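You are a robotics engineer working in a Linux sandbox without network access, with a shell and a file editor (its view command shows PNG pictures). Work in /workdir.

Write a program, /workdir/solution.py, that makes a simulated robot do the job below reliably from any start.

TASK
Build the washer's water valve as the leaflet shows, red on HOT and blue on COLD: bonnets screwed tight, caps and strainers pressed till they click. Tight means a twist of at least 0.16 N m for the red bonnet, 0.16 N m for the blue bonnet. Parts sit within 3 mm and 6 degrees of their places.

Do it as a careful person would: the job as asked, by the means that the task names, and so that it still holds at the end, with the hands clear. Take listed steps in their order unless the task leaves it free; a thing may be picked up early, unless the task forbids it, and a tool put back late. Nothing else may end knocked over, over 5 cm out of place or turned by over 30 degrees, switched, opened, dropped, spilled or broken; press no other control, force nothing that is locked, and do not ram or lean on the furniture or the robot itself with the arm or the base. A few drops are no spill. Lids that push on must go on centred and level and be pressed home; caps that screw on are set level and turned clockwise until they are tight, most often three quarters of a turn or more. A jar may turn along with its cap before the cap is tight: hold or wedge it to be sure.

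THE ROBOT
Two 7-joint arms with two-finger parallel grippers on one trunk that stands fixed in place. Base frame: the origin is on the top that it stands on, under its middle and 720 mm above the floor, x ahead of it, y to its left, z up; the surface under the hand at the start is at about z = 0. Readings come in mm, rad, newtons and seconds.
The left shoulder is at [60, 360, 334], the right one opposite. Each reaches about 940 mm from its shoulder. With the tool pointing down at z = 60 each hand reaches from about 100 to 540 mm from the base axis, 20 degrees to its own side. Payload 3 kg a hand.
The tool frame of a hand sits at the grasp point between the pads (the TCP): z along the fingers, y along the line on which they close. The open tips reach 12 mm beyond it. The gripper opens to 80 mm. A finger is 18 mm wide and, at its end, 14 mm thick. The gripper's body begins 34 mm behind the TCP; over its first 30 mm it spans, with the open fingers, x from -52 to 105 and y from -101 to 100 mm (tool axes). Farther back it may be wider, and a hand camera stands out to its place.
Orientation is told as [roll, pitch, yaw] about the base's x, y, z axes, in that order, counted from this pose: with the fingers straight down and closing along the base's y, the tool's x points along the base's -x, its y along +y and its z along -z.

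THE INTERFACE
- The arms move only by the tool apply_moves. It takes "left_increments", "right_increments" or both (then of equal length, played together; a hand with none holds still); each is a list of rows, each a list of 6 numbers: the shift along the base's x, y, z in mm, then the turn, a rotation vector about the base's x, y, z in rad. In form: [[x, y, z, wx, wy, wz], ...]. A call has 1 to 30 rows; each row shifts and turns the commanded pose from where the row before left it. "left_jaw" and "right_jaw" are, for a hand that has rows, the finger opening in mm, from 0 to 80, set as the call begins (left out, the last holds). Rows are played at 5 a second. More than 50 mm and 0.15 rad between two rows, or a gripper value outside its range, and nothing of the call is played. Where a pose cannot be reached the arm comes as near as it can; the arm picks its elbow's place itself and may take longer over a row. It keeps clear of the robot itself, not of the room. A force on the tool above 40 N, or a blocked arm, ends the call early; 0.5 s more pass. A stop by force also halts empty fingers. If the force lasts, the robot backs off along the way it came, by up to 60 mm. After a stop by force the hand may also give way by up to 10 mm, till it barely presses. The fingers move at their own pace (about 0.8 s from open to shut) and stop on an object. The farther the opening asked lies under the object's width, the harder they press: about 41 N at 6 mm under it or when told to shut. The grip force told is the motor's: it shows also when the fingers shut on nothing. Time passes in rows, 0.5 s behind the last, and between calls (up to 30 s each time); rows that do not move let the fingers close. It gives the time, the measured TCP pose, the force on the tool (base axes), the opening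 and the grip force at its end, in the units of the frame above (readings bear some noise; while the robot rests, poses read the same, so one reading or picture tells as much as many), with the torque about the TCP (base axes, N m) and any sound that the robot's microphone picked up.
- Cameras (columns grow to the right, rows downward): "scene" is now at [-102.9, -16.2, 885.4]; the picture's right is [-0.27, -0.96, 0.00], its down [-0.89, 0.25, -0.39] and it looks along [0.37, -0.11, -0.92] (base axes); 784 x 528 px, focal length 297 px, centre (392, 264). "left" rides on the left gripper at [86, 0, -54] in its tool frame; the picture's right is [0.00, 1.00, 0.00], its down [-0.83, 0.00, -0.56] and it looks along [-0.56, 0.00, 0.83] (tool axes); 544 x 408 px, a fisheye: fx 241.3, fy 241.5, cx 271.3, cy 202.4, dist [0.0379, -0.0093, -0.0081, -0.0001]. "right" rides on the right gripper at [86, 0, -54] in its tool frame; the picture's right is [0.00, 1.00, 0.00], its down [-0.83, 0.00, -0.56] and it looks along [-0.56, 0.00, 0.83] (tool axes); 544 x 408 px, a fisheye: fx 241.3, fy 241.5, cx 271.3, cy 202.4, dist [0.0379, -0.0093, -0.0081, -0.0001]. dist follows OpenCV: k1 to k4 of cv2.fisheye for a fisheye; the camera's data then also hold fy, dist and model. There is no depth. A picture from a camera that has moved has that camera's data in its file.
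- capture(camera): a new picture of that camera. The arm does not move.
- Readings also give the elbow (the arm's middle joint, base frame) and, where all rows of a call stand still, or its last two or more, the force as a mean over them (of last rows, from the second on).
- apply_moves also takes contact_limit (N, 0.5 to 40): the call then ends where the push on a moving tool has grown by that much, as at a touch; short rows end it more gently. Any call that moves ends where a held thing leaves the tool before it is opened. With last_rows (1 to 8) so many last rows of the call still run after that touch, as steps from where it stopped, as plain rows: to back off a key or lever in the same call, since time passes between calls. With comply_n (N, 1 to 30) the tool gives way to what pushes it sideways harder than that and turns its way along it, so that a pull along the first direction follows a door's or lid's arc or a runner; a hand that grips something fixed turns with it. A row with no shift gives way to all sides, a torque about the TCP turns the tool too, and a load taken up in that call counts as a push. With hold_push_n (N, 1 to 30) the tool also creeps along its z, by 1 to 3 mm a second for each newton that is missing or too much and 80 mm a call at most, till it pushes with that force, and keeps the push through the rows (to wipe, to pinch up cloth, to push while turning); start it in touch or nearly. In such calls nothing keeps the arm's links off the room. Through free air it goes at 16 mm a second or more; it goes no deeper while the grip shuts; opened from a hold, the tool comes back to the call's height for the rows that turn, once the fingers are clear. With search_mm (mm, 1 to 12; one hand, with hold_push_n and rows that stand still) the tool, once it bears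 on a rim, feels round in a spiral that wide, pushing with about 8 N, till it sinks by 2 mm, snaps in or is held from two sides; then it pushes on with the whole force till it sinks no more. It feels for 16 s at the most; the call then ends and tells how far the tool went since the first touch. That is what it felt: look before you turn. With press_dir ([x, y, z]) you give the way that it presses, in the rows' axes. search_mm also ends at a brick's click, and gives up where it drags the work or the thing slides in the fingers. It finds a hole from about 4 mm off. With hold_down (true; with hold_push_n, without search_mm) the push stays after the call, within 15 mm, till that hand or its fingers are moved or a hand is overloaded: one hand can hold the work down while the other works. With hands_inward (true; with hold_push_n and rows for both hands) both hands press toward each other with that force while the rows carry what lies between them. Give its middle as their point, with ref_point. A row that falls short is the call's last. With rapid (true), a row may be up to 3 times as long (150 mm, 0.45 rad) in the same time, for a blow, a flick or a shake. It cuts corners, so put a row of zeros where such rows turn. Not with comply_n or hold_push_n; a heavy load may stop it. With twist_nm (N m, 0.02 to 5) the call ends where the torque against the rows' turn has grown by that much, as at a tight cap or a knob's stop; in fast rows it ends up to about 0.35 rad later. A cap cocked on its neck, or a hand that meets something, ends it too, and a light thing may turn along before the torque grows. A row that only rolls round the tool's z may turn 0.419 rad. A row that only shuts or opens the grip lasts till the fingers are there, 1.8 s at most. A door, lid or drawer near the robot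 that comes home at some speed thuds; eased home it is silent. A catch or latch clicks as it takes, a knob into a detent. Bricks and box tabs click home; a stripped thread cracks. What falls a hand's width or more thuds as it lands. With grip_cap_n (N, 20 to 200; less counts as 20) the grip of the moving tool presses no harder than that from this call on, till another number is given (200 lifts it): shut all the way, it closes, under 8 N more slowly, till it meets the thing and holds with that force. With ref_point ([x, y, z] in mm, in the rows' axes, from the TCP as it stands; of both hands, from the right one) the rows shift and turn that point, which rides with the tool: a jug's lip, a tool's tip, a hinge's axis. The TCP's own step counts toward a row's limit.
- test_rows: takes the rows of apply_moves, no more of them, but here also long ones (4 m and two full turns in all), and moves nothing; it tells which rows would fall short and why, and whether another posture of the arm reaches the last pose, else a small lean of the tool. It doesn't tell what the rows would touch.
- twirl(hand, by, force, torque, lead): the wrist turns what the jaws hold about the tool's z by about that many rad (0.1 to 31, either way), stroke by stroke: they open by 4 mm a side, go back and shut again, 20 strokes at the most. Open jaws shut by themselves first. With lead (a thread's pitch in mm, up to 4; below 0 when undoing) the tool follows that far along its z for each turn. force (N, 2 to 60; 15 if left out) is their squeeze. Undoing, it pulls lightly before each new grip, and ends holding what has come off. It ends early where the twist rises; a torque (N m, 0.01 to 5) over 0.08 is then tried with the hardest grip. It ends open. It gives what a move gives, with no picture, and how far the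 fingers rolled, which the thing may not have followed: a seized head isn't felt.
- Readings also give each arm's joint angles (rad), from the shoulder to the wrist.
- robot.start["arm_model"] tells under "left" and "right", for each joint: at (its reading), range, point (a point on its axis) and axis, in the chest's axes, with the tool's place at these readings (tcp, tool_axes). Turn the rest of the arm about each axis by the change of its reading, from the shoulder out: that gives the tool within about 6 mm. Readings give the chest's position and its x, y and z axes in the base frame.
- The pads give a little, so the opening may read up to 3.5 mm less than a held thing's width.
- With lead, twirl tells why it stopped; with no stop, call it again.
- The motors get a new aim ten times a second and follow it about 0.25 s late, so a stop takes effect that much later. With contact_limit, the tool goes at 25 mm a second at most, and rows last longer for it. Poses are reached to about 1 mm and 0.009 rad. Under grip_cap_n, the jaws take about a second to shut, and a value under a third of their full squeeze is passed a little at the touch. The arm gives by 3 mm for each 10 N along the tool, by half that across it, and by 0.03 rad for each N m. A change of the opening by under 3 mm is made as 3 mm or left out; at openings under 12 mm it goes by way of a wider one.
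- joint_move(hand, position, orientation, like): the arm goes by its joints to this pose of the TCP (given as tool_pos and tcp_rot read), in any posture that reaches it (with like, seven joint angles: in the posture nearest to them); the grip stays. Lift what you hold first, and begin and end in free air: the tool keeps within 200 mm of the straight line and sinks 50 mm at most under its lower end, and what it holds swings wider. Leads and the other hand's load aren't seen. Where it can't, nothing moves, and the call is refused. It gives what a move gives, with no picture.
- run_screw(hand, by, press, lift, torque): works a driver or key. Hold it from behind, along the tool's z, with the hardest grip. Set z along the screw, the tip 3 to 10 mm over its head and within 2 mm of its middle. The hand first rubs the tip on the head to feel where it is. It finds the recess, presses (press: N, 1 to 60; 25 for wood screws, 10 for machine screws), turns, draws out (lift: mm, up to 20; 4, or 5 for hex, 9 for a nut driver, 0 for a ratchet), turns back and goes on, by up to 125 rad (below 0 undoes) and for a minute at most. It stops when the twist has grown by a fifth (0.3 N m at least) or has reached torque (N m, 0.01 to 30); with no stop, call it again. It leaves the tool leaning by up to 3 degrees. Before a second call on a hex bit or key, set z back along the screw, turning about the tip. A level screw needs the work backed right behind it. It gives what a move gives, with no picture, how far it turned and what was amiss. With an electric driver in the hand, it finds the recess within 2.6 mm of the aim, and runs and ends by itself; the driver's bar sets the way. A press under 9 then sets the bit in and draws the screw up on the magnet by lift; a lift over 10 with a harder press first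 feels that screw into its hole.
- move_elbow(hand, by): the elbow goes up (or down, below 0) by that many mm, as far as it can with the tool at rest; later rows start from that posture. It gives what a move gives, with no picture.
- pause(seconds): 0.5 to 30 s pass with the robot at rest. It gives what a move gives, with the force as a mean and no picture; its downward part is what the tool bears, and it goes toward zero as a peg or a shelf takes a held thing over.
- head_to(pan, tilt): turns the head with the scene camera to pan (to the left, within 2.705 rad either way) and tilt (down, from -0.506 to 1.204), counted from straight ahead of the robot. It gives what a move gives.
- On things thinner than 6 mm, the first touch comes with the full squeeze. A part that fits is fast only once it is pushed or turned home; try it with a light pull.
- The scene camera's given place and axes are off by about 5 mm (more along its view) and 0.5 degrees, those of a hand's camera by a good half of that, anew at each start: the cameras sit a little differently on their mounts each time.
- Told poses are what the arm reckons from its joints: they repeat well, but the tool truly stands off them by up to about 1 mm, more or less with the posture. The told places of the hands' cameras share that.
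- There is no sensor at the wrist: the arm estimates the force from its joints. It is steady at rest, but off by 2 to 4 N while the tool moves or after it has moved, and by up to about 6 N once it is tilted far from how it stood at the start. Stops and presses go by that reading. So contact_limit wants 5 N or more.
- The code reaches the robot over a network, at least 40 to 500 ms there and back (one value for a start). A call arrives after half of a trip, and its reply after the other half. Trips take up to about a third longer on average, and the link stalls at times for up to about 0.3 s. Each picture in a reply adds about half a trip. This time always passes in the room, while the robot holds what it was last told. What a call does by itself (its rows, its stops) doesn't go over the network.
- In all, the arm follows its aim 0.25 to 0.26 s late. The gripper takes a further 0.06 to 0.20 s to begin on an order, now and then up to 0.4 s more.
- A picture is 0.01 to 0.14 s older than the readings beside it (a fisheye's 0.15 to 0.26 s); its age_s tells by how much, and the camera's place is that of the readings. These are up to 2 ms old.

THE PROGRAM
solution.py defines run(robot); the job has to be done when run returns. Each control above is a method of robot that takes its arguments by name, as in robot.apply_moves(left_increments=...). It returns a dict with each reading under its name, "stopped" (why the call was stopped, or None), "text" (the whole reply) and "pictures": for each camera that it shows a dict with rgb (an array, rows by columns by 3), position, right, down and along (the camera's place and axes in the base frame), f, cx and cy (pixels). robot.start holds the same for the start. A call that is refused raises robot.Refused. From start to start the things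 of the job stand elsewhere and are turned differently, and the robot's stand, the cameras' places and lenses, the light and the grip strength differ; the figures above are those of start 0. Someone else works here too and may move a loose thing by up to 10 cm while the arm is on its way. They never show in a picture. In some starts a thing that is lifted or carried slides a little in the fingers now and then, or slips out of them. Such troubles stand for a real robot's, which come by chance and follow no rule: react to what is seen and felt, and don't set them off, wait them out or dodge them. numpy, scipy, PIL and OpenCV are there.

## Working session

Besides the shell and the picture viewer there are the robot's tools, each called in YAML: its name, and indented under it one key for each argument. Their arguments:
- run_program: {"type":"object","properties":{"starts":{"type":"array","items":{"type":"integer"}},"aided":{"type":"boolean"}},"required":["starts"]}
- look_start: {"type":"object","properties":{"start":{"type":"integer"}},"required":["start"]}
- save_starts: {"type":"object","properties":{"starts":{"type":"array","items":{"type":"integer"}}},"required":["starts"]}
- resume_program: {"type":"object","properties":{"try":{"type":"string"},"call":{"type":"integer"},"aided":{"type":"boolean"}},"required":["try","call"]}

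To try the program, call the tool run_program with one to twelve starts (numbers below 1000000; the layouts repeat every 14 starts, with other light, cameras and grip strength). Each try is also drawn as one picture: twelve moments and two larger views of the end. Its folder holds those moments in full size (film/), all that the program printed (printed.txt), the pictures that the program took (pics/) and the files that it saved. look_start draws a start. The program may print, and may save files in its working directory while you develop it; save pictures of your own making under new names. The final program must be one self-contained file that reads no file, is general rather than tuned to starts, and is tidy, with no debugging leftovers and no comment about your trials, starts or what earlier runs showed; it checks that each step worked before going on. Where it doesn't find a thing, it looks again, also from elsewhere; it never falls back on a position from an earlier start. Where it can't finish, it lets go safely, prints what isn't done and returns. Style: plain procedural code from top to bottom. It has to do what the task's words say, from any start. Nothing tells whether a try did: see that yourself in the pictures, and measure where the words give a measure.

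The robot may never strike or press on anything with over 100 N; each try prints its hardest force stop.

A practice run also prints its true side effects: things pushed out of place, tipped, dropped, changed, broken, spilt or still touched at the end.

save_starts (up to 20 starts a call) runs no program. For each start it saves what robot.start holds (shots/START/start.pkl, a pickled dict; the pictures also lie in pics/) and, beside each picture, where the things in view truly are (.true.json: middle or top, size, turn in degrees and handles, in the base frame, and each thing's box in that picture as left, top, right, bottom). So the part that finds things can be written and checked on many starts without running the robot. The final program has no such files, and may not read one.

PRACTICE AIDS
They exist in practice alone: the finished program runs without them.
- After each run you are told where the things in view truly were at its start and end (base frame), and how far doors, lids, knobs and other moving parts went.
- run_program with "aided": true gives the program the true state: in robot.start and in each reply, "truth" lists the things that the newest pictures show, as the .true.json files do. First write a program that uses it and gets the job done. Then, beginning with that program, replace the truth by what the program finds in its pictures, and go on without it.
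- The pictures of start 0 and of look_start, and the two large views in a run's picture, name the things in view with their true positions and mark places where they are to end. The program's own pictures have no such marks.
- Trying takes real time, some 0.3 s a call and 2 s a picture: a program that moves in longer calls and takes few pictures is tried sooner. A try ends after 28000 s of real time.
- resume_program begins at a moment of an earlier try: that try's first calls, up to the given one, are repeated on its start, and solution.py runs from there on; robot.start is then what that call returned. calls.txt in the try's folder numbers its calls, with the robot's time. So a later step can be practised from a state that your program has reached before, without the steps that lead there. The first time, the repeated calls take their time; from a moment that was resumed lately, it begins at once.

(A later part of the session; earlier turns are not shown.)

View /workdir/a.png

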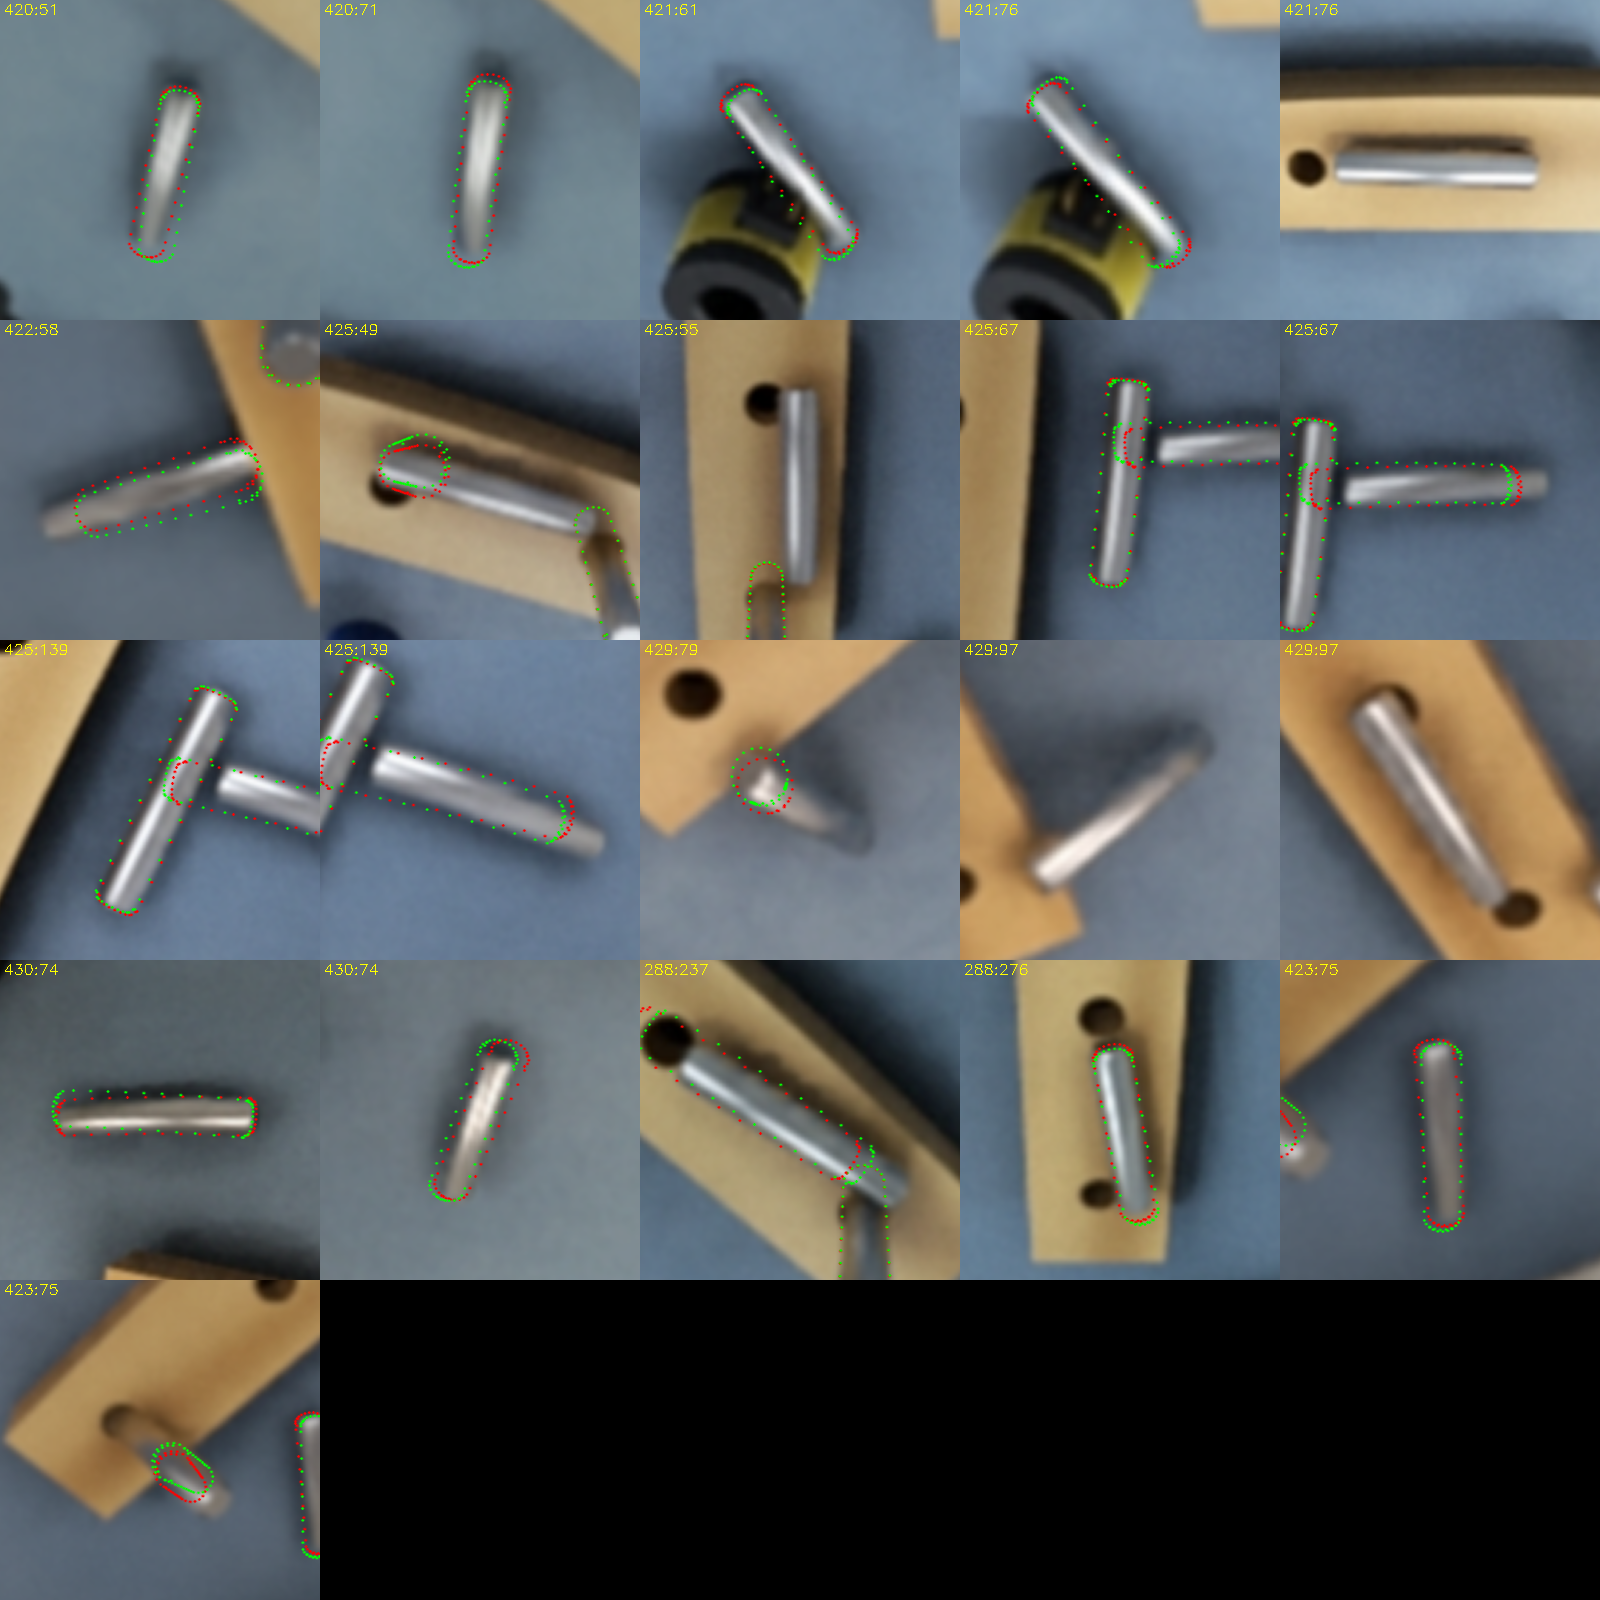

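```bash
cd /workdir; wc -l src/*.py; cat src/10_head.py src/20_shapes.py
```

```text
   62 src/10_head.py
  130 src/20_shapes.py
  148 src/30_kin.py
  166 src/40_plan.py
  124 src/45_move.py
  135 src/50_camera.py
  144 src/55_edges.py
  243 src/60_find.py
  191 src/65_world.py
  203 src/70_choose.py
  156 src/80_handle.py
  137 src/85_fit.py
   33 src/90_run.py
 1872 total
"""Builds the washer's water valve in the leaflet's order:
diaphragms, bonnets, plungers, coils, caps, strainers.

Lengths are in mm, angles in rad. A pose is a 4 x 4 matrix in the base frame.
"""
import cv2
import numpy as np
from scipy.spatial.distance import cdist
from scipy.spatial.transform import Rotation

UP = np.array([0.0, 0.0, 1.0])
HANDS = ("left", "right")
S = {}  # all that is known about the robot and the room during a run


class Trouble(Exception):
    """A step did not work."""


# ---------------------------------------------------------------- poses

def pose(position=(0, 0, 0), turn=(0, 0, 0)):
    """The pose with this position and rotation vector."""
    T = np.eye(4)
    T[:3, :3] = cv2.Rodrigues(np.array(turn, float))[0]
    T[:3, 3] = position
    return T


def apply(T, points):
    return np.asarray(points, float) @ T[:3, :3].T + T[:3, 3]


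def shifted(T, by):
    return pose(by) @ T


def nudged(T, values):
    """The pose shifted and turned about its own origin, along the base's axes."""
    out = pose(turn=values[3:]) @ T
    out[:3, 3] = T[:3, 3] + values[:3]
    return out


def unit(v):
    return v / np.maximum(np.linalg.norm(v, axis=-1, keepdims=True), 1e-9)


def turn_between(A, B):
    return Rotation.from_matrix(B[:3, :3] @ A[:3, :3].T).as_rotvec()


def heading(T):
    """The pose's turn about the vertical, told by its level y axis."""
    return np.arctan2(-T[0, 1], T[1, 1])


def tool_pose(position, yaw, lean=0.0):
    """The fingers point down; a positive lean raises the camera's side."""
    return pose(position, yaw * UP) @ pose(turn=(0, np.pi + lean, 0))


# ---------------------------------------------------------------- shapes

def drum(radius, z0, z1, colour, x=0.0, y=0.0):
    return pose((x, y, (z0 + z1) / 2)), np.array([radius, radius, (z1 - z0) / 2]), True, colour


def block(x0, x1, y0, y1, z0, z1, colour):
    low, high = np.array([x0, y0, z0], float), np.array([x1, y1, z1], float)
    return pose((low + high) / 2), (high - low) / 2, False, colour


def placed(T, shape):
    return [(T @ piece[0],) + piece[1:] for piece in shape]


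def grown(shape, by):
    return [(T, half + by, is_round, colour) for T, half, is_round, colour in shape]


# Each part stands on the origin of its own frame; its first piece is its heart. The coil's terminals point along y.
SHAPES = {
    "diaphragm": [drum(12.5, 1.3, 4.7, "black"), drum(9, 0, 1.3, "black"), drum(8.2, 4.7, 6.2, "black"),
                  drum(8.2, 6.2, 7.4, "cream"), drum(3.7, 7.4, 18, "cream")],
    "plunger": [drum(4.8, 1.2, 51, "steel"), drum(4, 0, 52, "steel")],
    "coil": [drum(18, 7, 26.6, "yellow"), drum(18, 0, 7, "black"), drum(18, 26.6, 34, "black"),
             block(-7.5, 7.5, 15, 24, 11, 23, "black"), block(-3.8, -3.2, 24, 31, 14, 20, "yellow"),
             block(3.2, 3.8, 24, 31, 14, 20, "yellow")],
    "strainer": [drum(9.4, 5, 13, "gauze"), drum(8.4, 0, 6, "gauze"), drum(12.5, 13, 15, "white"),
                 drum(4.6, 15, 28, "white")],
    "holder": [block(-55, 55, -20, 20, 0, 22, "wood")],
    "leaflet": [(pose((0, -20.5, 132.5), (1.053, 0, 0)), np.array([210, 152.5, 1]), False, "paper"),
                (pose((0, 75.5, 132.5), (1.724, 0, 0)), np.array([210, 134, 1]), False, "paper"),
                block(-210, 210, -96, 96, 0, 1, "paper")],
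}
HOLDER_HOLES = [(-28, 0, 6), (28, 0, 6)]
RESTS = {  # the tilts at which a thing can rest on the table
    "diaphragm": (0, 2.2), "bonnet": (0, 1.87), "plunger": (0, np.pi / 2), "coil": (0, np.pi / 2),
    "cap": (0, np.pi / 2, np.pi), "strainer": (0, 1.27), "holder": (0,), "valve": (0,), "leaflet": (0,)}

# The valve's frame lies on the table midway between the seats, with y toward the outlet.
SEAT_X = {"red": -40.0, "blue": 40.0}
INLET_Y = -56.0
SHAPES["valve"] = [block(-85, 85, -85, 35, 0, 3, "plate"),
                   block(-22, 22, -11, 11, 12, 35, "cream"), block(-7, 7, 0, 57, 17, 31, "cream")]
for _colour, _x in SEAT_X.items():
    SHAPES[_colour + " bonnet"] = [drum(21.2, 1, 16, _colour), drum(20, 0, 17, _colour),
                                   drum(7.5, 17, 59.9, "steel or gauze or " + _colour), drum(5.2, 59.9, 60, "black")]
    SHAPES[_colour + " cap"] = [drum(12.7, 0, 23.5, _colour), drum(11.2, 23.5, 26, _colour)]
    SHAPES["valve"] += [
        drum(20, 3, 43.9, "cream", _x), drum(3.75, 43.9, 44, "black", _x),
        block(_x - 10, _x + 10, INLET_Y, 0, 8, 28, "cream"),
        drum(13.7, 3, 40.9, "cream", _x, INLET_Y), drum(10.2, 40.9, 41, "bore", _x, INLET_Y),
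        drum(14.3, 24, 28, _colour, _x, INLET_Y),
        block(_x - 18, _x + 18, -83.5, -72.5, 3, 3.1, _colour)]

# The corners of the leaflet, which stands like a tent and whose face leans back along its y.
LEAFLET = np.array([(x, y, z) for x in (-210, 210) for y, z in ((-96, 0), (55, 265), (96, 0))], float)


def family(kind):
    return kind.split()[-1]


def shape_of(thing):
    return placed(thing["pose"], SHAPES[thing["kind"]])


def shapes_of(things):
    return [piece for thing in things for piece in shape_of(thing)]


def tilt_of(T):
    return np.arccos(np.clip(T[2, 2], -1, 1))


def is_upright(thing):
    return tilt_of(thing["pose"]) < 0.4


def is_lying(thing):
    return 0.4 <= tilt_of(thing["pose"]) < 2.8


def has_heading(thing):
    return is_lying(thing) or thing["kind"] in ("coil", "holder", "valve", "leaflet")


def reach_along(shape, direction):
    """How far a shape reaches in a direction."""
    ends = []
    for T, half, is_round, _ in shape:
        x, y, z = np.abs(direction @ T[:3, :3]) * half
        ends.append(T[:3, 3] @ direction + z + (np.hypot(x, y) if is_round else x + y))
    return max(ends)


def middle_height(kind):
    return reach_along(SHAPES[kind], UP) / 2


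def middle_of(thing):
    return apply(thing["pose"], middle_height(thing["kind"]) * UP)


def heart_of(thing):
    return apply(thing["pose"], SHAPES[thing["kind"]][0][0][:3, 3])


def end_for_end(thing):
    return thing["pose"] @ pose(2 * middle_height(thing["kind"]) * UP, (0, np.pi, 0))


def attitudes(kind):
    """The ways in which a thing can stand or lie; a lying coil rolls onto its terminals."""
    return [pose(turn=(0, tilt, 0)) @ pose(turn=-0.49 * UP * (kind == "coil" and tilt > 0))
            for tilt in RESTS[family(kind)][:2]]


def settled(kind, T):
    """The attitude that a part takes when it is let go in a pose."""
    fall = min((rest - tilt_of(T) for rest in RESTS[family(kind)]), key=abs)
    return pose(turn=fall * unit(np.cross(UP, T[:3, 2]))) @ T


def rest_pose(kind, spot, yaw, attitude):
    """The pose of a thing that touches the table with its middle over the spot, in an attitude turned by yaw."""
    T = pose(spot, yaw * UP) @ shifted(attitude, -attitude[:3, 3]) @ pose(-middle_height(kind) * UP)
    return shifted(T, reach_along(placed(T, SHAPES[kind]), -UP) * UP)
```

```bash
cd /workdir; cat src/30_kin.py src/40_plan.py src/45_move.py
```

```text
# ---------------------------------------------------------------- the arms' kinematics

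SIDE = {"left": 1, "right": -1}
LINKS = [(0, 334, 0), (0, 0, -1), (0, 316, 1), (82.5, 0, 1), (-82.5, 384, -1), (0, 0, 1), (88, 0, 1)]
TOOL_LENGTH = 207.0
JOINT_ZERO = np.array([0, 0, 0, 0, 0, np.pi, 0])
JOINT_LOW = np.array([-2.862, -1.728, -2.862, 0.105, -2.862, -0.576, -3.648])
JOINT_HIGH = np.array([2.862, 1.728, 2.862, 3.037, 2.862, 3.124, 2.077])


def other(hand):
    return "left" if hand == "right" else "right"


def joint_signs(hand):
    s = -SIDE[hand]
    return np.array([s, 1, s, -1, s, -1, s])


def link_poses(hand, joints):
    """For each row of joint angles: the poses of the base, the seven links and the tool."""
    angles = np.atleast_2d(joints) * joint_signs(hand) + JOINT_ZERO
    out = np.empty((len(angles), 9, 4, 4))
    out[:, 0] = pose((60, 360 * SIDE[hand], 0))
    for k, (a, d, twist) in enumerate(LINKS):
        spin = np.tile(np.eye(4), (len(angles), 1, 1))
        spin[:, 0, 0] = spin[:, 1, 1] = np.cos(angles[:, k])
        spin[:, 1, 0] = np.sin(angles[:, k])
        spin[:, 0, 1] = -spin[:, 1, 0]
        spin[:, 2, 3] = d
        out[:, k + 1] = out[:, k] @ pose((a, 0, 0), (twist * np.pi / 2, 0, 0)) @ spin
    out[:, 8] = out[:, 7] @ pose((0, 0, TOOL_LENGTH), np.pi * UP)
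    return out


def postures(hand, T, step=0.06):
    """The joint angles that put the tool at T, over the whole range of the last joint."""
    signs = joint_signs(hand)
    t7 = np.arange(JOINT_LOW[6], JOINT_HIGH[6], step) * signs[6]
    x6 = np.sin(t7)[:, None] * T[:3, 1] - np.cos(t7)[:, None] * T[:3, 0]
    y6 = -T[:3, 2]
    z6 = np.cross(x6, y6)
    wrist = T[:3, 3] + TOOL_LENGTH * y6 - 88 * x6 - (60, 360 * SIDE[hand], 334)
    upper, lower = np.hypot(316, 82.5), np.hypot(384, 82.5)
    found = []
    with np.errstate(invalid="ignore", divide="ignore"):
        bend = np.arccos((upper ** 2 + lower ** 2 - (wrist ** 2).sum(1)) / (2 * upper * lower))
        t4 = np.arctan2(316, 82.5) + np.arctan2(384, 82.5) + bend - 2 * np.pi
        c4, s4 = np.cos(t4)[:, None], np.sin(t4)[:, None]
        along, across = 384 + 316 * c4 - 82.5 * s4, 316 * s4 + 82.5 * c4 - 82.5
        wx, wy = (wrist * x6).sum(1), wrist @ y6
        rise = np.arcsin(along[:, 0] / np.hypot(wx, wy))
        for t6 in (rise - np.arctan2(wy, wx), np.pi - rise - np.arctan2(wy, wx)):
            c6, s6 = np.cos(t6)[:, None], np.sin(t6)[:, None]
            x5, z5 = c6 * x6 - s6 * y6, s6 * x6 + c6 * y6
            x4 = (wrist - along * z5) / across
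            t5 = np.arctan2((x4 * z6).sum(1), (x4 * x5).sum(1))
            x3, y3, z3 = c4 * x4 - s4 * z5, np.cross(z5, x4), s4 * x4 + c4 * z5
            for flip in (1, -1):
                t1, t2 = np.arctan2(flip * z3[:, 1], flip * z3[:, 0]), flip * np.arccos(z3[:, 2])
                z2 = np.stack([-np.sin(t1), np.cos(t1), 0 * t1], 1)
                t3 = np.arctan2((z2 * x3).sum(1), (z2 * y3).sum(1))
                q = (np.stack([t1, t2, t3, t4, t5, t6, t7], 1) - JOINT_ZERO) * signs
                q = (q - JOINT_LOW) % (2 * np.pi) + JOINT_LOW
                found.append(q[(q < JOINT_HIGH).all(1)])
    return np.concatenate(found)


def joint_room(joints):
    """How far each posture is from the nearest end of a joint."""
    return np.minimum(joints - JOINT_LOW, JOINT_HIGH - joints).min(-1)


def follow(hand, joints, goal, steps):
    """The postures that straight rows to the pose goal lead through, from each given posture."""
    q = np.atleast_2d(joints)
    way = []
    for k in list(range(steps, 0, -1)) + [1]:
        F = link_poses(hand, q)
        tool, axes = F[:, 8], F[:, 1:8, :3, 2] * joint_signs(hand)[:, None]
        levers = np.cross(axes, tool[:, None, :3, 3] - F[:, 1:8, :3, 3]) / 1000
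        J = np.concatenate([levers, axes], 2)
        turn = Rotation.from_matrix(goal[:3, :3] @ tool[:, :3, :3].transpose(0, 2, 1)).as_rotvec()
        error = np.concatenate([(goal[:3, 3] - tool[:, :3, 3]) / 1000, turn], 1) / k
        gram = J.transpose(0, 2, 1) @ J + 1e-5 * np.eye(6)
        q = q + (J @ np.linalg.solve(gram, error[..., None]))[..., 0]
        way.append(q)
    return np.stack(way, 1)


# ---------------------------------------------------------------- the robot's bulk, as balls

ARM_BALLS = np.array([  # link, centre in the link's frame, radius
    (0, 0, 0, 30, 80), (0, 0, 0, 100, 68), (0, -85, 30, 25, 70), (0, -85, -30, 25, 70),
    (1, 0, 0, -170, 60), (1, 0, -15, -115, 60), (1, 0, -45, -60, 58), (1, 0, -30, 0, 62), (1, 0, -75, 0, 58),
    (2, 0, 0, 30, 62), (2, 0, 0, 75, 58), (2, 0, -60, 45, 58), (2, 0, -120, 15, 60), (2, 0, -170, 0, 60),
    (3, 0, 0, -105, 60), (3, 25, 10, -60, 60), (3, 55, 35, -30, 55), (3, 82, 60, 0, 55), (3, 82, 20, 0, 58),
    (4, 0, 0, 20, 58), (4, 0, 0, 60, 55), (4, -30, 30, 35, 55), (4, -60, 60, 10, 60), (4, -82, 100, 0, 60),
    (5, 0, 0, -225, 60), (5, 0, 30, -185, 58), (5, 0, 65, -140, 40), (5, 0, 80, -95, 38),
    (5, 0, 85, -55, 42), (5, 0, 80, 0, 52), (5, 0, 45, 0, 52),
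    (6, 0, 0, 10, 53), (6, 45, 0, 10, 52), (6, 88, 38, 0, 48), (6, 88, -10, 0, 52),
    (7, 0, 0, 72, 50), (7, 0, 58, 82, 30), (7, 0, -58, 82, 30), (7, 0, 88, 90, 15), (7, 0, -88, 90, 15)], float)
HAND_BALLS = np.array(  # in the tool's frame: the palm, the box behind it, the camera and its stalk
    [(x, y, -44, 11) for x in (-11, 11) for y in np.linspace(-91, 91, 15)]
    + [(0, y, z, r) for z, r in ((-62, 25), (-84, 27)) for y in np.linspace(-78, 78, 8)]
    + [(x, y, z, 10) for x in (-30, -45) for y in (-11, 11) for z in (-52, -72)]
    + [(95, -5, -65, 20), (95, 5, -65, 20), (72, 0, -75, 10), (56, 0, -82, 10), (38, 0, -89, 12)], float)
POST_BALLS = np.array(
    [(0, 0, 20, 52), (0, 0, 60, 42)] + [(x, y, 92, 22) for x in (-70, -40, -10, 20, 48) for y in (-14, 14)]
    + [(13 - 0.22 * z, 0, z, 22) for z in range(120, 760, 22)] + [(-120, 0, 900, 120)], float)

BASE_BALLS = np.array(  # the room round an arm's base that the robot keeps both hands out of
    [(60, 0, 25, 98), (60, 0, 70, 98), (60, 0, 112, 96), (-20, 0, 30, 98)]
    + [(60, 0, z, 70) for z in (170, 220, 270, 330)], float)


def base_balls(hand):
    return BASE_BALLS + (0, 360 * SIDE[hand], 0, 0)


def hand_balls(jaw):
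    finger = [(x, jaw / 2 + y, z, r) for x, y, z, r in
              ((-3, 7, 5, 7), (3, 7, 5, 7), (-3, 8, -4, 8), (3, 8, -4, 8), (0, 13, -15, 12), (0, 15, -26, 13))]
    return np.concatenate([HAND_BALLS, finger, np.array(finger) * (1, -1, 1, 1)])


def carried(poses, balls):
    """The balls, given in a frame, for each of that frame's poses."""
    centres = balls[:, :3] @ poses[:, :3, :3].transpose(0, 2, 1) + poses[:, None, :3, 3]
    return np.concatenate([centres, np.broadcast_to(balls[:, 3:], centres.shape[:2] + (1,))], 2)


def arm_balls(hand, frames):
    """The left arm is the mirror image of the right one."""
    balls = []
    for k in range(8):
        link = ARM_BALLS[ARM_BALLS[:, 0] == k, 1:]
        link[:, 2 if k in (2, 4, 6) else 1] *= -SIDE[hand]
        balls.append(carried(frames[:, k], link))
    return np.concatenate(balls, 1)


def robot_balls(hand, joints, jaw):
    """For each posture: the balls of an arm and its hand."""
    frames = link_poses(hand, joints)
    return np.concatenate([arm_balls(hand, frames), carried(frames[:, 8], hand_balls(jaw))], 1)


# ---------------------------------------------------------------- clearance

BEVELS = unit(np.array([(i, j, k) for i in (-1, 0, 1) for j in (-1, 0, 1) for k in (0, 1) if i or j or k]
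                       + [(0, -265, 151), (0, 265, 41), (305, -265, 151), (-305, -265, 151)], float))
LOW_THINGS = 62.0  # no loose part stands higher


def ball_gap(balls, others):
    """For each row of balls: the gap to the nearest of the other balls."""
    gaps = (cdist(balls[..., :3].reshape(-1, 3), others[:, :3]) - others[:, 3]).min(1)
    return (gaps.reshape(balls.shape[:2]) - balls[..., 3]).min(1)


def room_gap(balls):
    """For each row of balls: the gap to the wall, to the shelf on it and to the leaflet."""
    p = balls[..., :3]
    wall = S["wall"][3] - p @ S["wall"][:3]
    shelf = np.maximum(wall - 270, 0.87 * (600 + 0.55 * wall - p[..., 2]))
    local = apply(np.linalg.inv(S["leaflet"]["pose"]), p)
    leaflet = (local @ BEVELS.T - (LEAFLET @ BEVELS.T).max(0)).max(-1)
    return (np.minimum(np.minimum(wall, shelf), leaflet) - balls[..., 3]).min(1)


def shape_gap(balls, shape):
    """For each row of balls: the gap to a shape that stands on the table."""
    gaps = np.full(balls.shape[:2], 40.0)
    low = balls[..., 2] - balls[..., 3] < 160
    p, gap = balls[low][:, :3], gaps[low] + balls[low][:, 3]
    for T, half, is_round, _ in shape:
        near = np.abs(p - T[:3, 3]).max(1) < half.max() * 1.5 + 100
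        if near.any():
            d = np.abs((p[near] - T[:3, 3]) @ T[:3, :3])
            if is_round:
                d = np.stack([np.hypot(d[:, 0], d[:, 1]), 0 * d[:, 0], d[:, 2]], 1)
            gap[near] = np.minimum(gap[near], np.linalg.norm(np.maximum(d - half, 0), axis=1))
    gaps[low] = gap - balls[low][:, 3]
    return gaps.min(1)


def surroundings(hand, without=()):
    """What an arm has to keep clear of, on the table and of the robot, once the other arm rests."""
    things = [t for t in S["fixed"] + S["loose"] if not any(t is w for w in without)]
    idle = S["rest"][other(hand)] if S["working"] == other(hand) else S["joints"][other(hand)]
    other_arm = robot_balls(other(hand), idle, 80)[0, 4:]
    other_arm[2:, 3] += 20  # the robot wants a wide berth between its arms
    return {"shape": shapes_of(things), "foot": base_balls(hand),
            "robot": np.concatenate([POST_BALLS, base_balls(other(hand)), other_arm])}


def hand_spare(around, balls):
    """For each row of a hand's balls: the room that it has to spare."""
    return np.min([shape_gap(balls, around["shape"]) - 2, (balls[..., 2] - balls[..., 3]).min(1) - 1,
                   room_gap(balls) - 14, ball_gap(balls, around["robot"]) - 10,
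                   ball_gap(balls, around["foot"]) - 10], 0)


def arm_spare(hand, around, frames):
    """For each posture: the room that the moving links have to spare."""
    balls = arm_balls(hand, frames)
    shoulder, wrist, balls = balls[:, None, 4:14], balls[:, -9:, None], balls[:, 9:]
    folded = np.linalg.norm((wrist - shoulder)[..., :3], axis=3) - (wrist + shoulder)[..., 3]
    return np.min([shape_gap(balls, around["shape"]) - 10, (balls[..., 2] - balls[..., 3]).min(1) - 25,
                   room_gap(balls) - 25, ball_gap(balls, around["robot"]) - 12,
                   ball_gap(balls[:, -9:], around["foot"]) - 10, folded.min((1, 2)) - 34], 0)


def load_balls(hand):
    """Balls round what the hand holds, in the tool's frame."""
    pieces = shape_of(S["held"]) if S["held"] and S["working"] == hand else []
    return np.array([np.r_[T[:3, 3] + end * T[:3, 2] * max(half[2] - half[0], 0), half[0]]
                     for T, half, _, _ in pieces for end in (-1, 1)]).reshape(-1, 4)


def travel_spare(hand, around, joints):
    """The same for postures on the way, where hand and load stay high and point down."""
    frames = link_poses(hand, joints)
    balls = carried(frames[:, 8], np.concatenate([hand_balls(S["jaw"][hand]), load_balls(hand)]))
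    return np.min([arm_spare(hand, around, frames), hand_spare(around, balls) - 12,
                   (balls[..., 2] - balls[..., 3]).min(1) - LOW_THINGS - 8,
                   -100 * (frames[:, 8, 2, 2] + 0.35), 300 * (joint_room(joints) - 0.08)], 0)


# ---------------------------------------------------------------- ways through the joints' space

JOINT_WEIGHT = np.array([1.0, 1.0, 0.8, 0.8, 0.5, 0.5, 0.25])
RANDOM = np.random.default_rng(1)


def joint_distance(a, b):
    return np.linalg.norm((a - b) * JOINT_WEIGHT, axis=-1)


def find_way(hand, goal):
    """Postures to pass on the way to the goal, or None: two trees grow till they meet, then corners are cut."""
    around, start = surroundings(hand), S["joints"][hand]
    ends = np.array([start, goal])
    lack = np.minimum(travel_spare(hand, around, ends), 0) - 1.5

    def free_part(a, b):
        line = np.linspace(a, b, int(joint_distance(a, b) / 0.035) + 2)
        allowed = (lack + 25 * joint_distance(line[:, None], ends)).min(1)
        blocked = np.flatnonzero(travel_spare(hand, around, line) < np.minimum(allowed, 0))
        return 1.0 if len(blocked) == 0 else max(blocked[0] - 2, 0) / len(line)

    def grow(tree, target):
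        branch = min(tree, key=lambda b: joint_distance(b[-1], target))
        part = free_part(branch[-1], target)
        if part > 0:
            tree.append(branch + [branch[-1] + part * (target - branch[-1])])
        return part

    trees, came = [[[start]], [[goal]]], S["came"][hand][:-1]
    met = grow(trees[0], goal) == 1
    for k in range(1500):
        if met:
            break
        target = start + RANDOM.random() * (goal - start) + RANDOM.normal(size=7) * min(0.15 + 0.01 * k, 1.0)
        if came and k % 2 == 0:  # the way that led into a tight corner also leads out of it
            target = came.pop()
        if grow(trees[k % 2], target) > 0:
            met = grow(trees[1 - k % 2], trees[k % 2][-1][-1]) == 1
    if not met:
        return None
    way = trees[0][-1] + trees[1][-1][-2::-1]
    for _ in range(30 if len(way) > 2 else 0):
        i, j = np.sort(RANDOM.integers(len(way) - 1, size=2))
        a, b = (way[k] + RANDOM.random() * (way[k + 1] - way[k]) for k in (i, j))
        if i < j and free_part(a, b) == 1:
            way = way[:i + 1] + [a, b] + way[j + 1:]
    short = [0]
    while short[-1] < len(way) - 1:
        i = short[-1]
        short.append(next(j for j in range(len(way) - 1, i, -1) if j == i + 1 or free_part(way[i], way[j]) == 1))
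    return [way[k] for k in short[1:]]


def best_posture(hand, around, tools, near):
    """(cost, posture) at the first tool pose from which straight rows pass all the others, or None."""
    q = postures(hand, tools[0])
    q = q[joint_room(q) > 0.13]
    if len(q) == 0:
        return None
    spare = arm_spare(hand, around, link_poses(hand, q))
    cost = (joint_distance(q, near) + 0.5 * np.abs(q[:, 2]) + 0.3 * np.abs(q[:, 4])
            + 4 * np.maximum(0.4 - joint_room(q), 0) + 0.05 * np.maximum(25 - spare, 0))
    order = [k for k in np.argsort(cost) if spare[k] > 0]
    order = np.array(order[:: len(order) // 14 + 1], int)
    now = q[order]
    for before, tool in zip(tools, tools[1:]):
        if len(order) == 0:
            break
        steps = int(np.linalg.norm(tool[:3, 3] - before[:3, 3]) / 35 + np.linalg.norm(turn_between(before, tool)) / 0.15)
        way = follow(hand, now, tool, steps + 2)
        frames = link_poses(hand, way.reshape(-1, 7))
        spare = arm_spare(hand, around, frames).reshape(way.shape[:2]).min(1)
        miss = np.linalg.norm(link_poses(hand, way[:, -1])[:, 8, :3, 3] - tool[:3, 3], axis=1)
        room = joint_room(way).min(1)
        cost[order] += 4 * np.maximum(0.3 - room, 0) + 0.05 * np.maximum(15 - spare, 0)
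        good = (room > 0.1) & (spare > 0) & (miss < 1) & (np.abs(np.diff(way, axis=1)).max((1, 2)) < 0.35)
        order, now = order[good], way[good, -1]
    if len(order) == 0:
        return None
    best = order[np.argmin(cost[order])]
    return cost[best], q[best]


# ---------------------------------------------------------------- moving

DOWN = pose(turn=(0, np.pi, 0))


def note(reply):
    """Keeps the readings of a reply."""
    for hand in HANDS:
        T = pose(reply[hand + "_tool_pos"])
        T[:3, :3] = Rotation.from_euler("xyz", reply[hand + "_tcp_rot"]).as_matrix() @ DOWN[:3, :3]
        S["tool"][hand] = T
        S["joints"][hand] = np.array(reply[hand + "_joint angles"])
        S["jaw"][hand] = reply[hand + "_grip_width"]
    S["clicked"] = S["clicked"] or any(sound in str(reply.get("heard")) for sound in ("snap", "click"))
    return reply


def play(hand, rows, jaw=None, **options):
    """Plays rows, and keeps the pose that they command, which the arm only comes near."""
    rows = np.asarray(rows, float)
    options[hand + "_increments"] = rows.tolist()
    if jaw is not None:
        options[hand + "_jaw"] = float(jaw)
    aim = nudged(aim_of(hand), rows.sum(0))
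    reply = note(S["robot"].apply_moves(**options))
    S["aim"][hand] = S["tool"][hand] if reply["stopped"] or "hold_push_n" in options else aim
    return reply


def aim_of(hand):
    aim = S["aim"].get(hand, S["tool"][hand])
    near = miss(hand, aim) < 1.6 and np.linalg.norm(turn_between(aim, S["tool"][hand])) < 0.02
    return aim if near else S["tool"][hand]


def slide(hand, goal, step=25.0, **options):
    """Moves the tool straight to a pose."""
    now = aim_of(hand)
    shift, turn = goal[:3, 3] - now[:3, 3], turn_between(now, goal)
    count = min(int(max(np.linalg.norm(shift) / step, np.linalg.norm(turn) / 0.12)) + 1, 30)
    return play(hand, np.tile(np.r_[shift, turn] / count, (count, 1)), **options)


def miss(hand, goal):
    return np.linalg.norm(S["tool"][hand][:3, 3] - goal[:3, 3])


def set_jaw(hand, width, **options):
    return play(hand, np.zeros((3, 6)), width, **options)


def joint_step(hand, joints):
    """Goes to a posture by the joints; tells whether the robot took the move."""
    T = link_poses(hand, joints)[0, 8]
    angles = Rotation.from_matrix(T[:3, :3] @ DOWN[:3, :3]).as_euler("xyz")
    try:
        note(S["robot"].joint_move(hand=hand, position=T[:3, 3].tolist(), orientation=angles.tolist(),
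                                   like=joints.tolist()))
    except S["robot"].Refused:
        return False
    S["aim"][hand] = T
    return True


def is_tame(hand, a, b):
    """Whether joint_move takes the straight way between two postures."""
    p = link_poses(hand, np.linspace(a, b, 9))[:, 8, :3, 3]
    return (np.linalg.norm(p - np.linspace(p[0], p[-1], 9), axis=1).max() < 110
            and p[:, 2].min() > min(p[0, 2], p[-1, 2]) - 25 and joint_distance(a, b) < 1.5)


def travel(hand, goal):
    """Takes the arm to a posture through free air, and tells whether it got there.

    A step that the robot refuses is cut short, and at last made by rows."""
    way, passed = find_way(hand, goal), [S["joints"][hand]]
    for _ in range(60):
        if not way:
            break
        here, T = S["joints"][hand], link_poses(hand, way[0])[0, 8]
        if not (is_tame(hand, here, way[0]) and joint_step(hand, way[0])):
            if joint_distance(here, way[0]) > 0.2:
                way.insert(0, (here + way[0]) / 2)
                continue
            slide(hand, T)
        passed.append(S["joints"][hand])
        S["came"][hand], S["ceiling"] = passed, S["tool"][hand][2, 3]
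        check_hold(hand)
        if miss(hand, T) > 12 or len(way) == 1:
            return miss(hand, T) <= 12
        way = way[1:] if joint_distance(S["joints"][hand], way[0]) < 0.15 else find_way(hand, goal)
    return False


def rise(hand):
    """Lifts the hand straight back to the height that it came down from."""
    lack = S["ceiling"] - S["tool"][hand][2, 3]
    if lack > 3:
        slide(hand, shifted(aim_of(hand), lack * UP), step=15)
    check_hold(hand)


def check_hold(hand):
    if S["held"] and S["working"] == hand and S["jaw"][hand] < 3:
        kind, S["held"] = S["held"]["kind"], None
        S["fell"][kind] = S["lost at"] = S["tool"][hand][:3, 3] * (1, 1, 0)
        raise Trouble(f"the {kind} slipped out of the fingers")


def resting_posture(hand):
    """A folded posture, swung away from the work as far as the room allows."""
    x, y = S["middle"][:2] - (60, 360 * SIDE[hand])
    best = []
    for lift, bend in ((-1.2, 2.8), (-0.9, 2.8), (-0.9, 2.6), (-0.6, 2.7), (-0.3, 2.6)):
        pans = -SIDE[hand] * np.arctan2(y, x) - np.arange(0, 2.4, 0.1)
        q = np.array([(pan, lift, 0, bend, 0, np.pi - bend - lift, -0.8) for pan in pans])
        balls = robot_balls(hand, q, 80)[:, 9:]
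        away = np.linalg.norm(balls[..., :2] - S["middle"][:2], axis=2).min(1)
        spare = np.minimum(room_gap(balls) - 35, 100 * joint_room(q) - 20)
        passable = np.cumsum(room_gap(balls[:, 15:]) < 20) == 0
        best += list(zip(away + 10 * pans + 50 * np.minimum(spare, 0) + 1000 * passable, q))
    return max(best, key=lambda b: b[0])[1]
```

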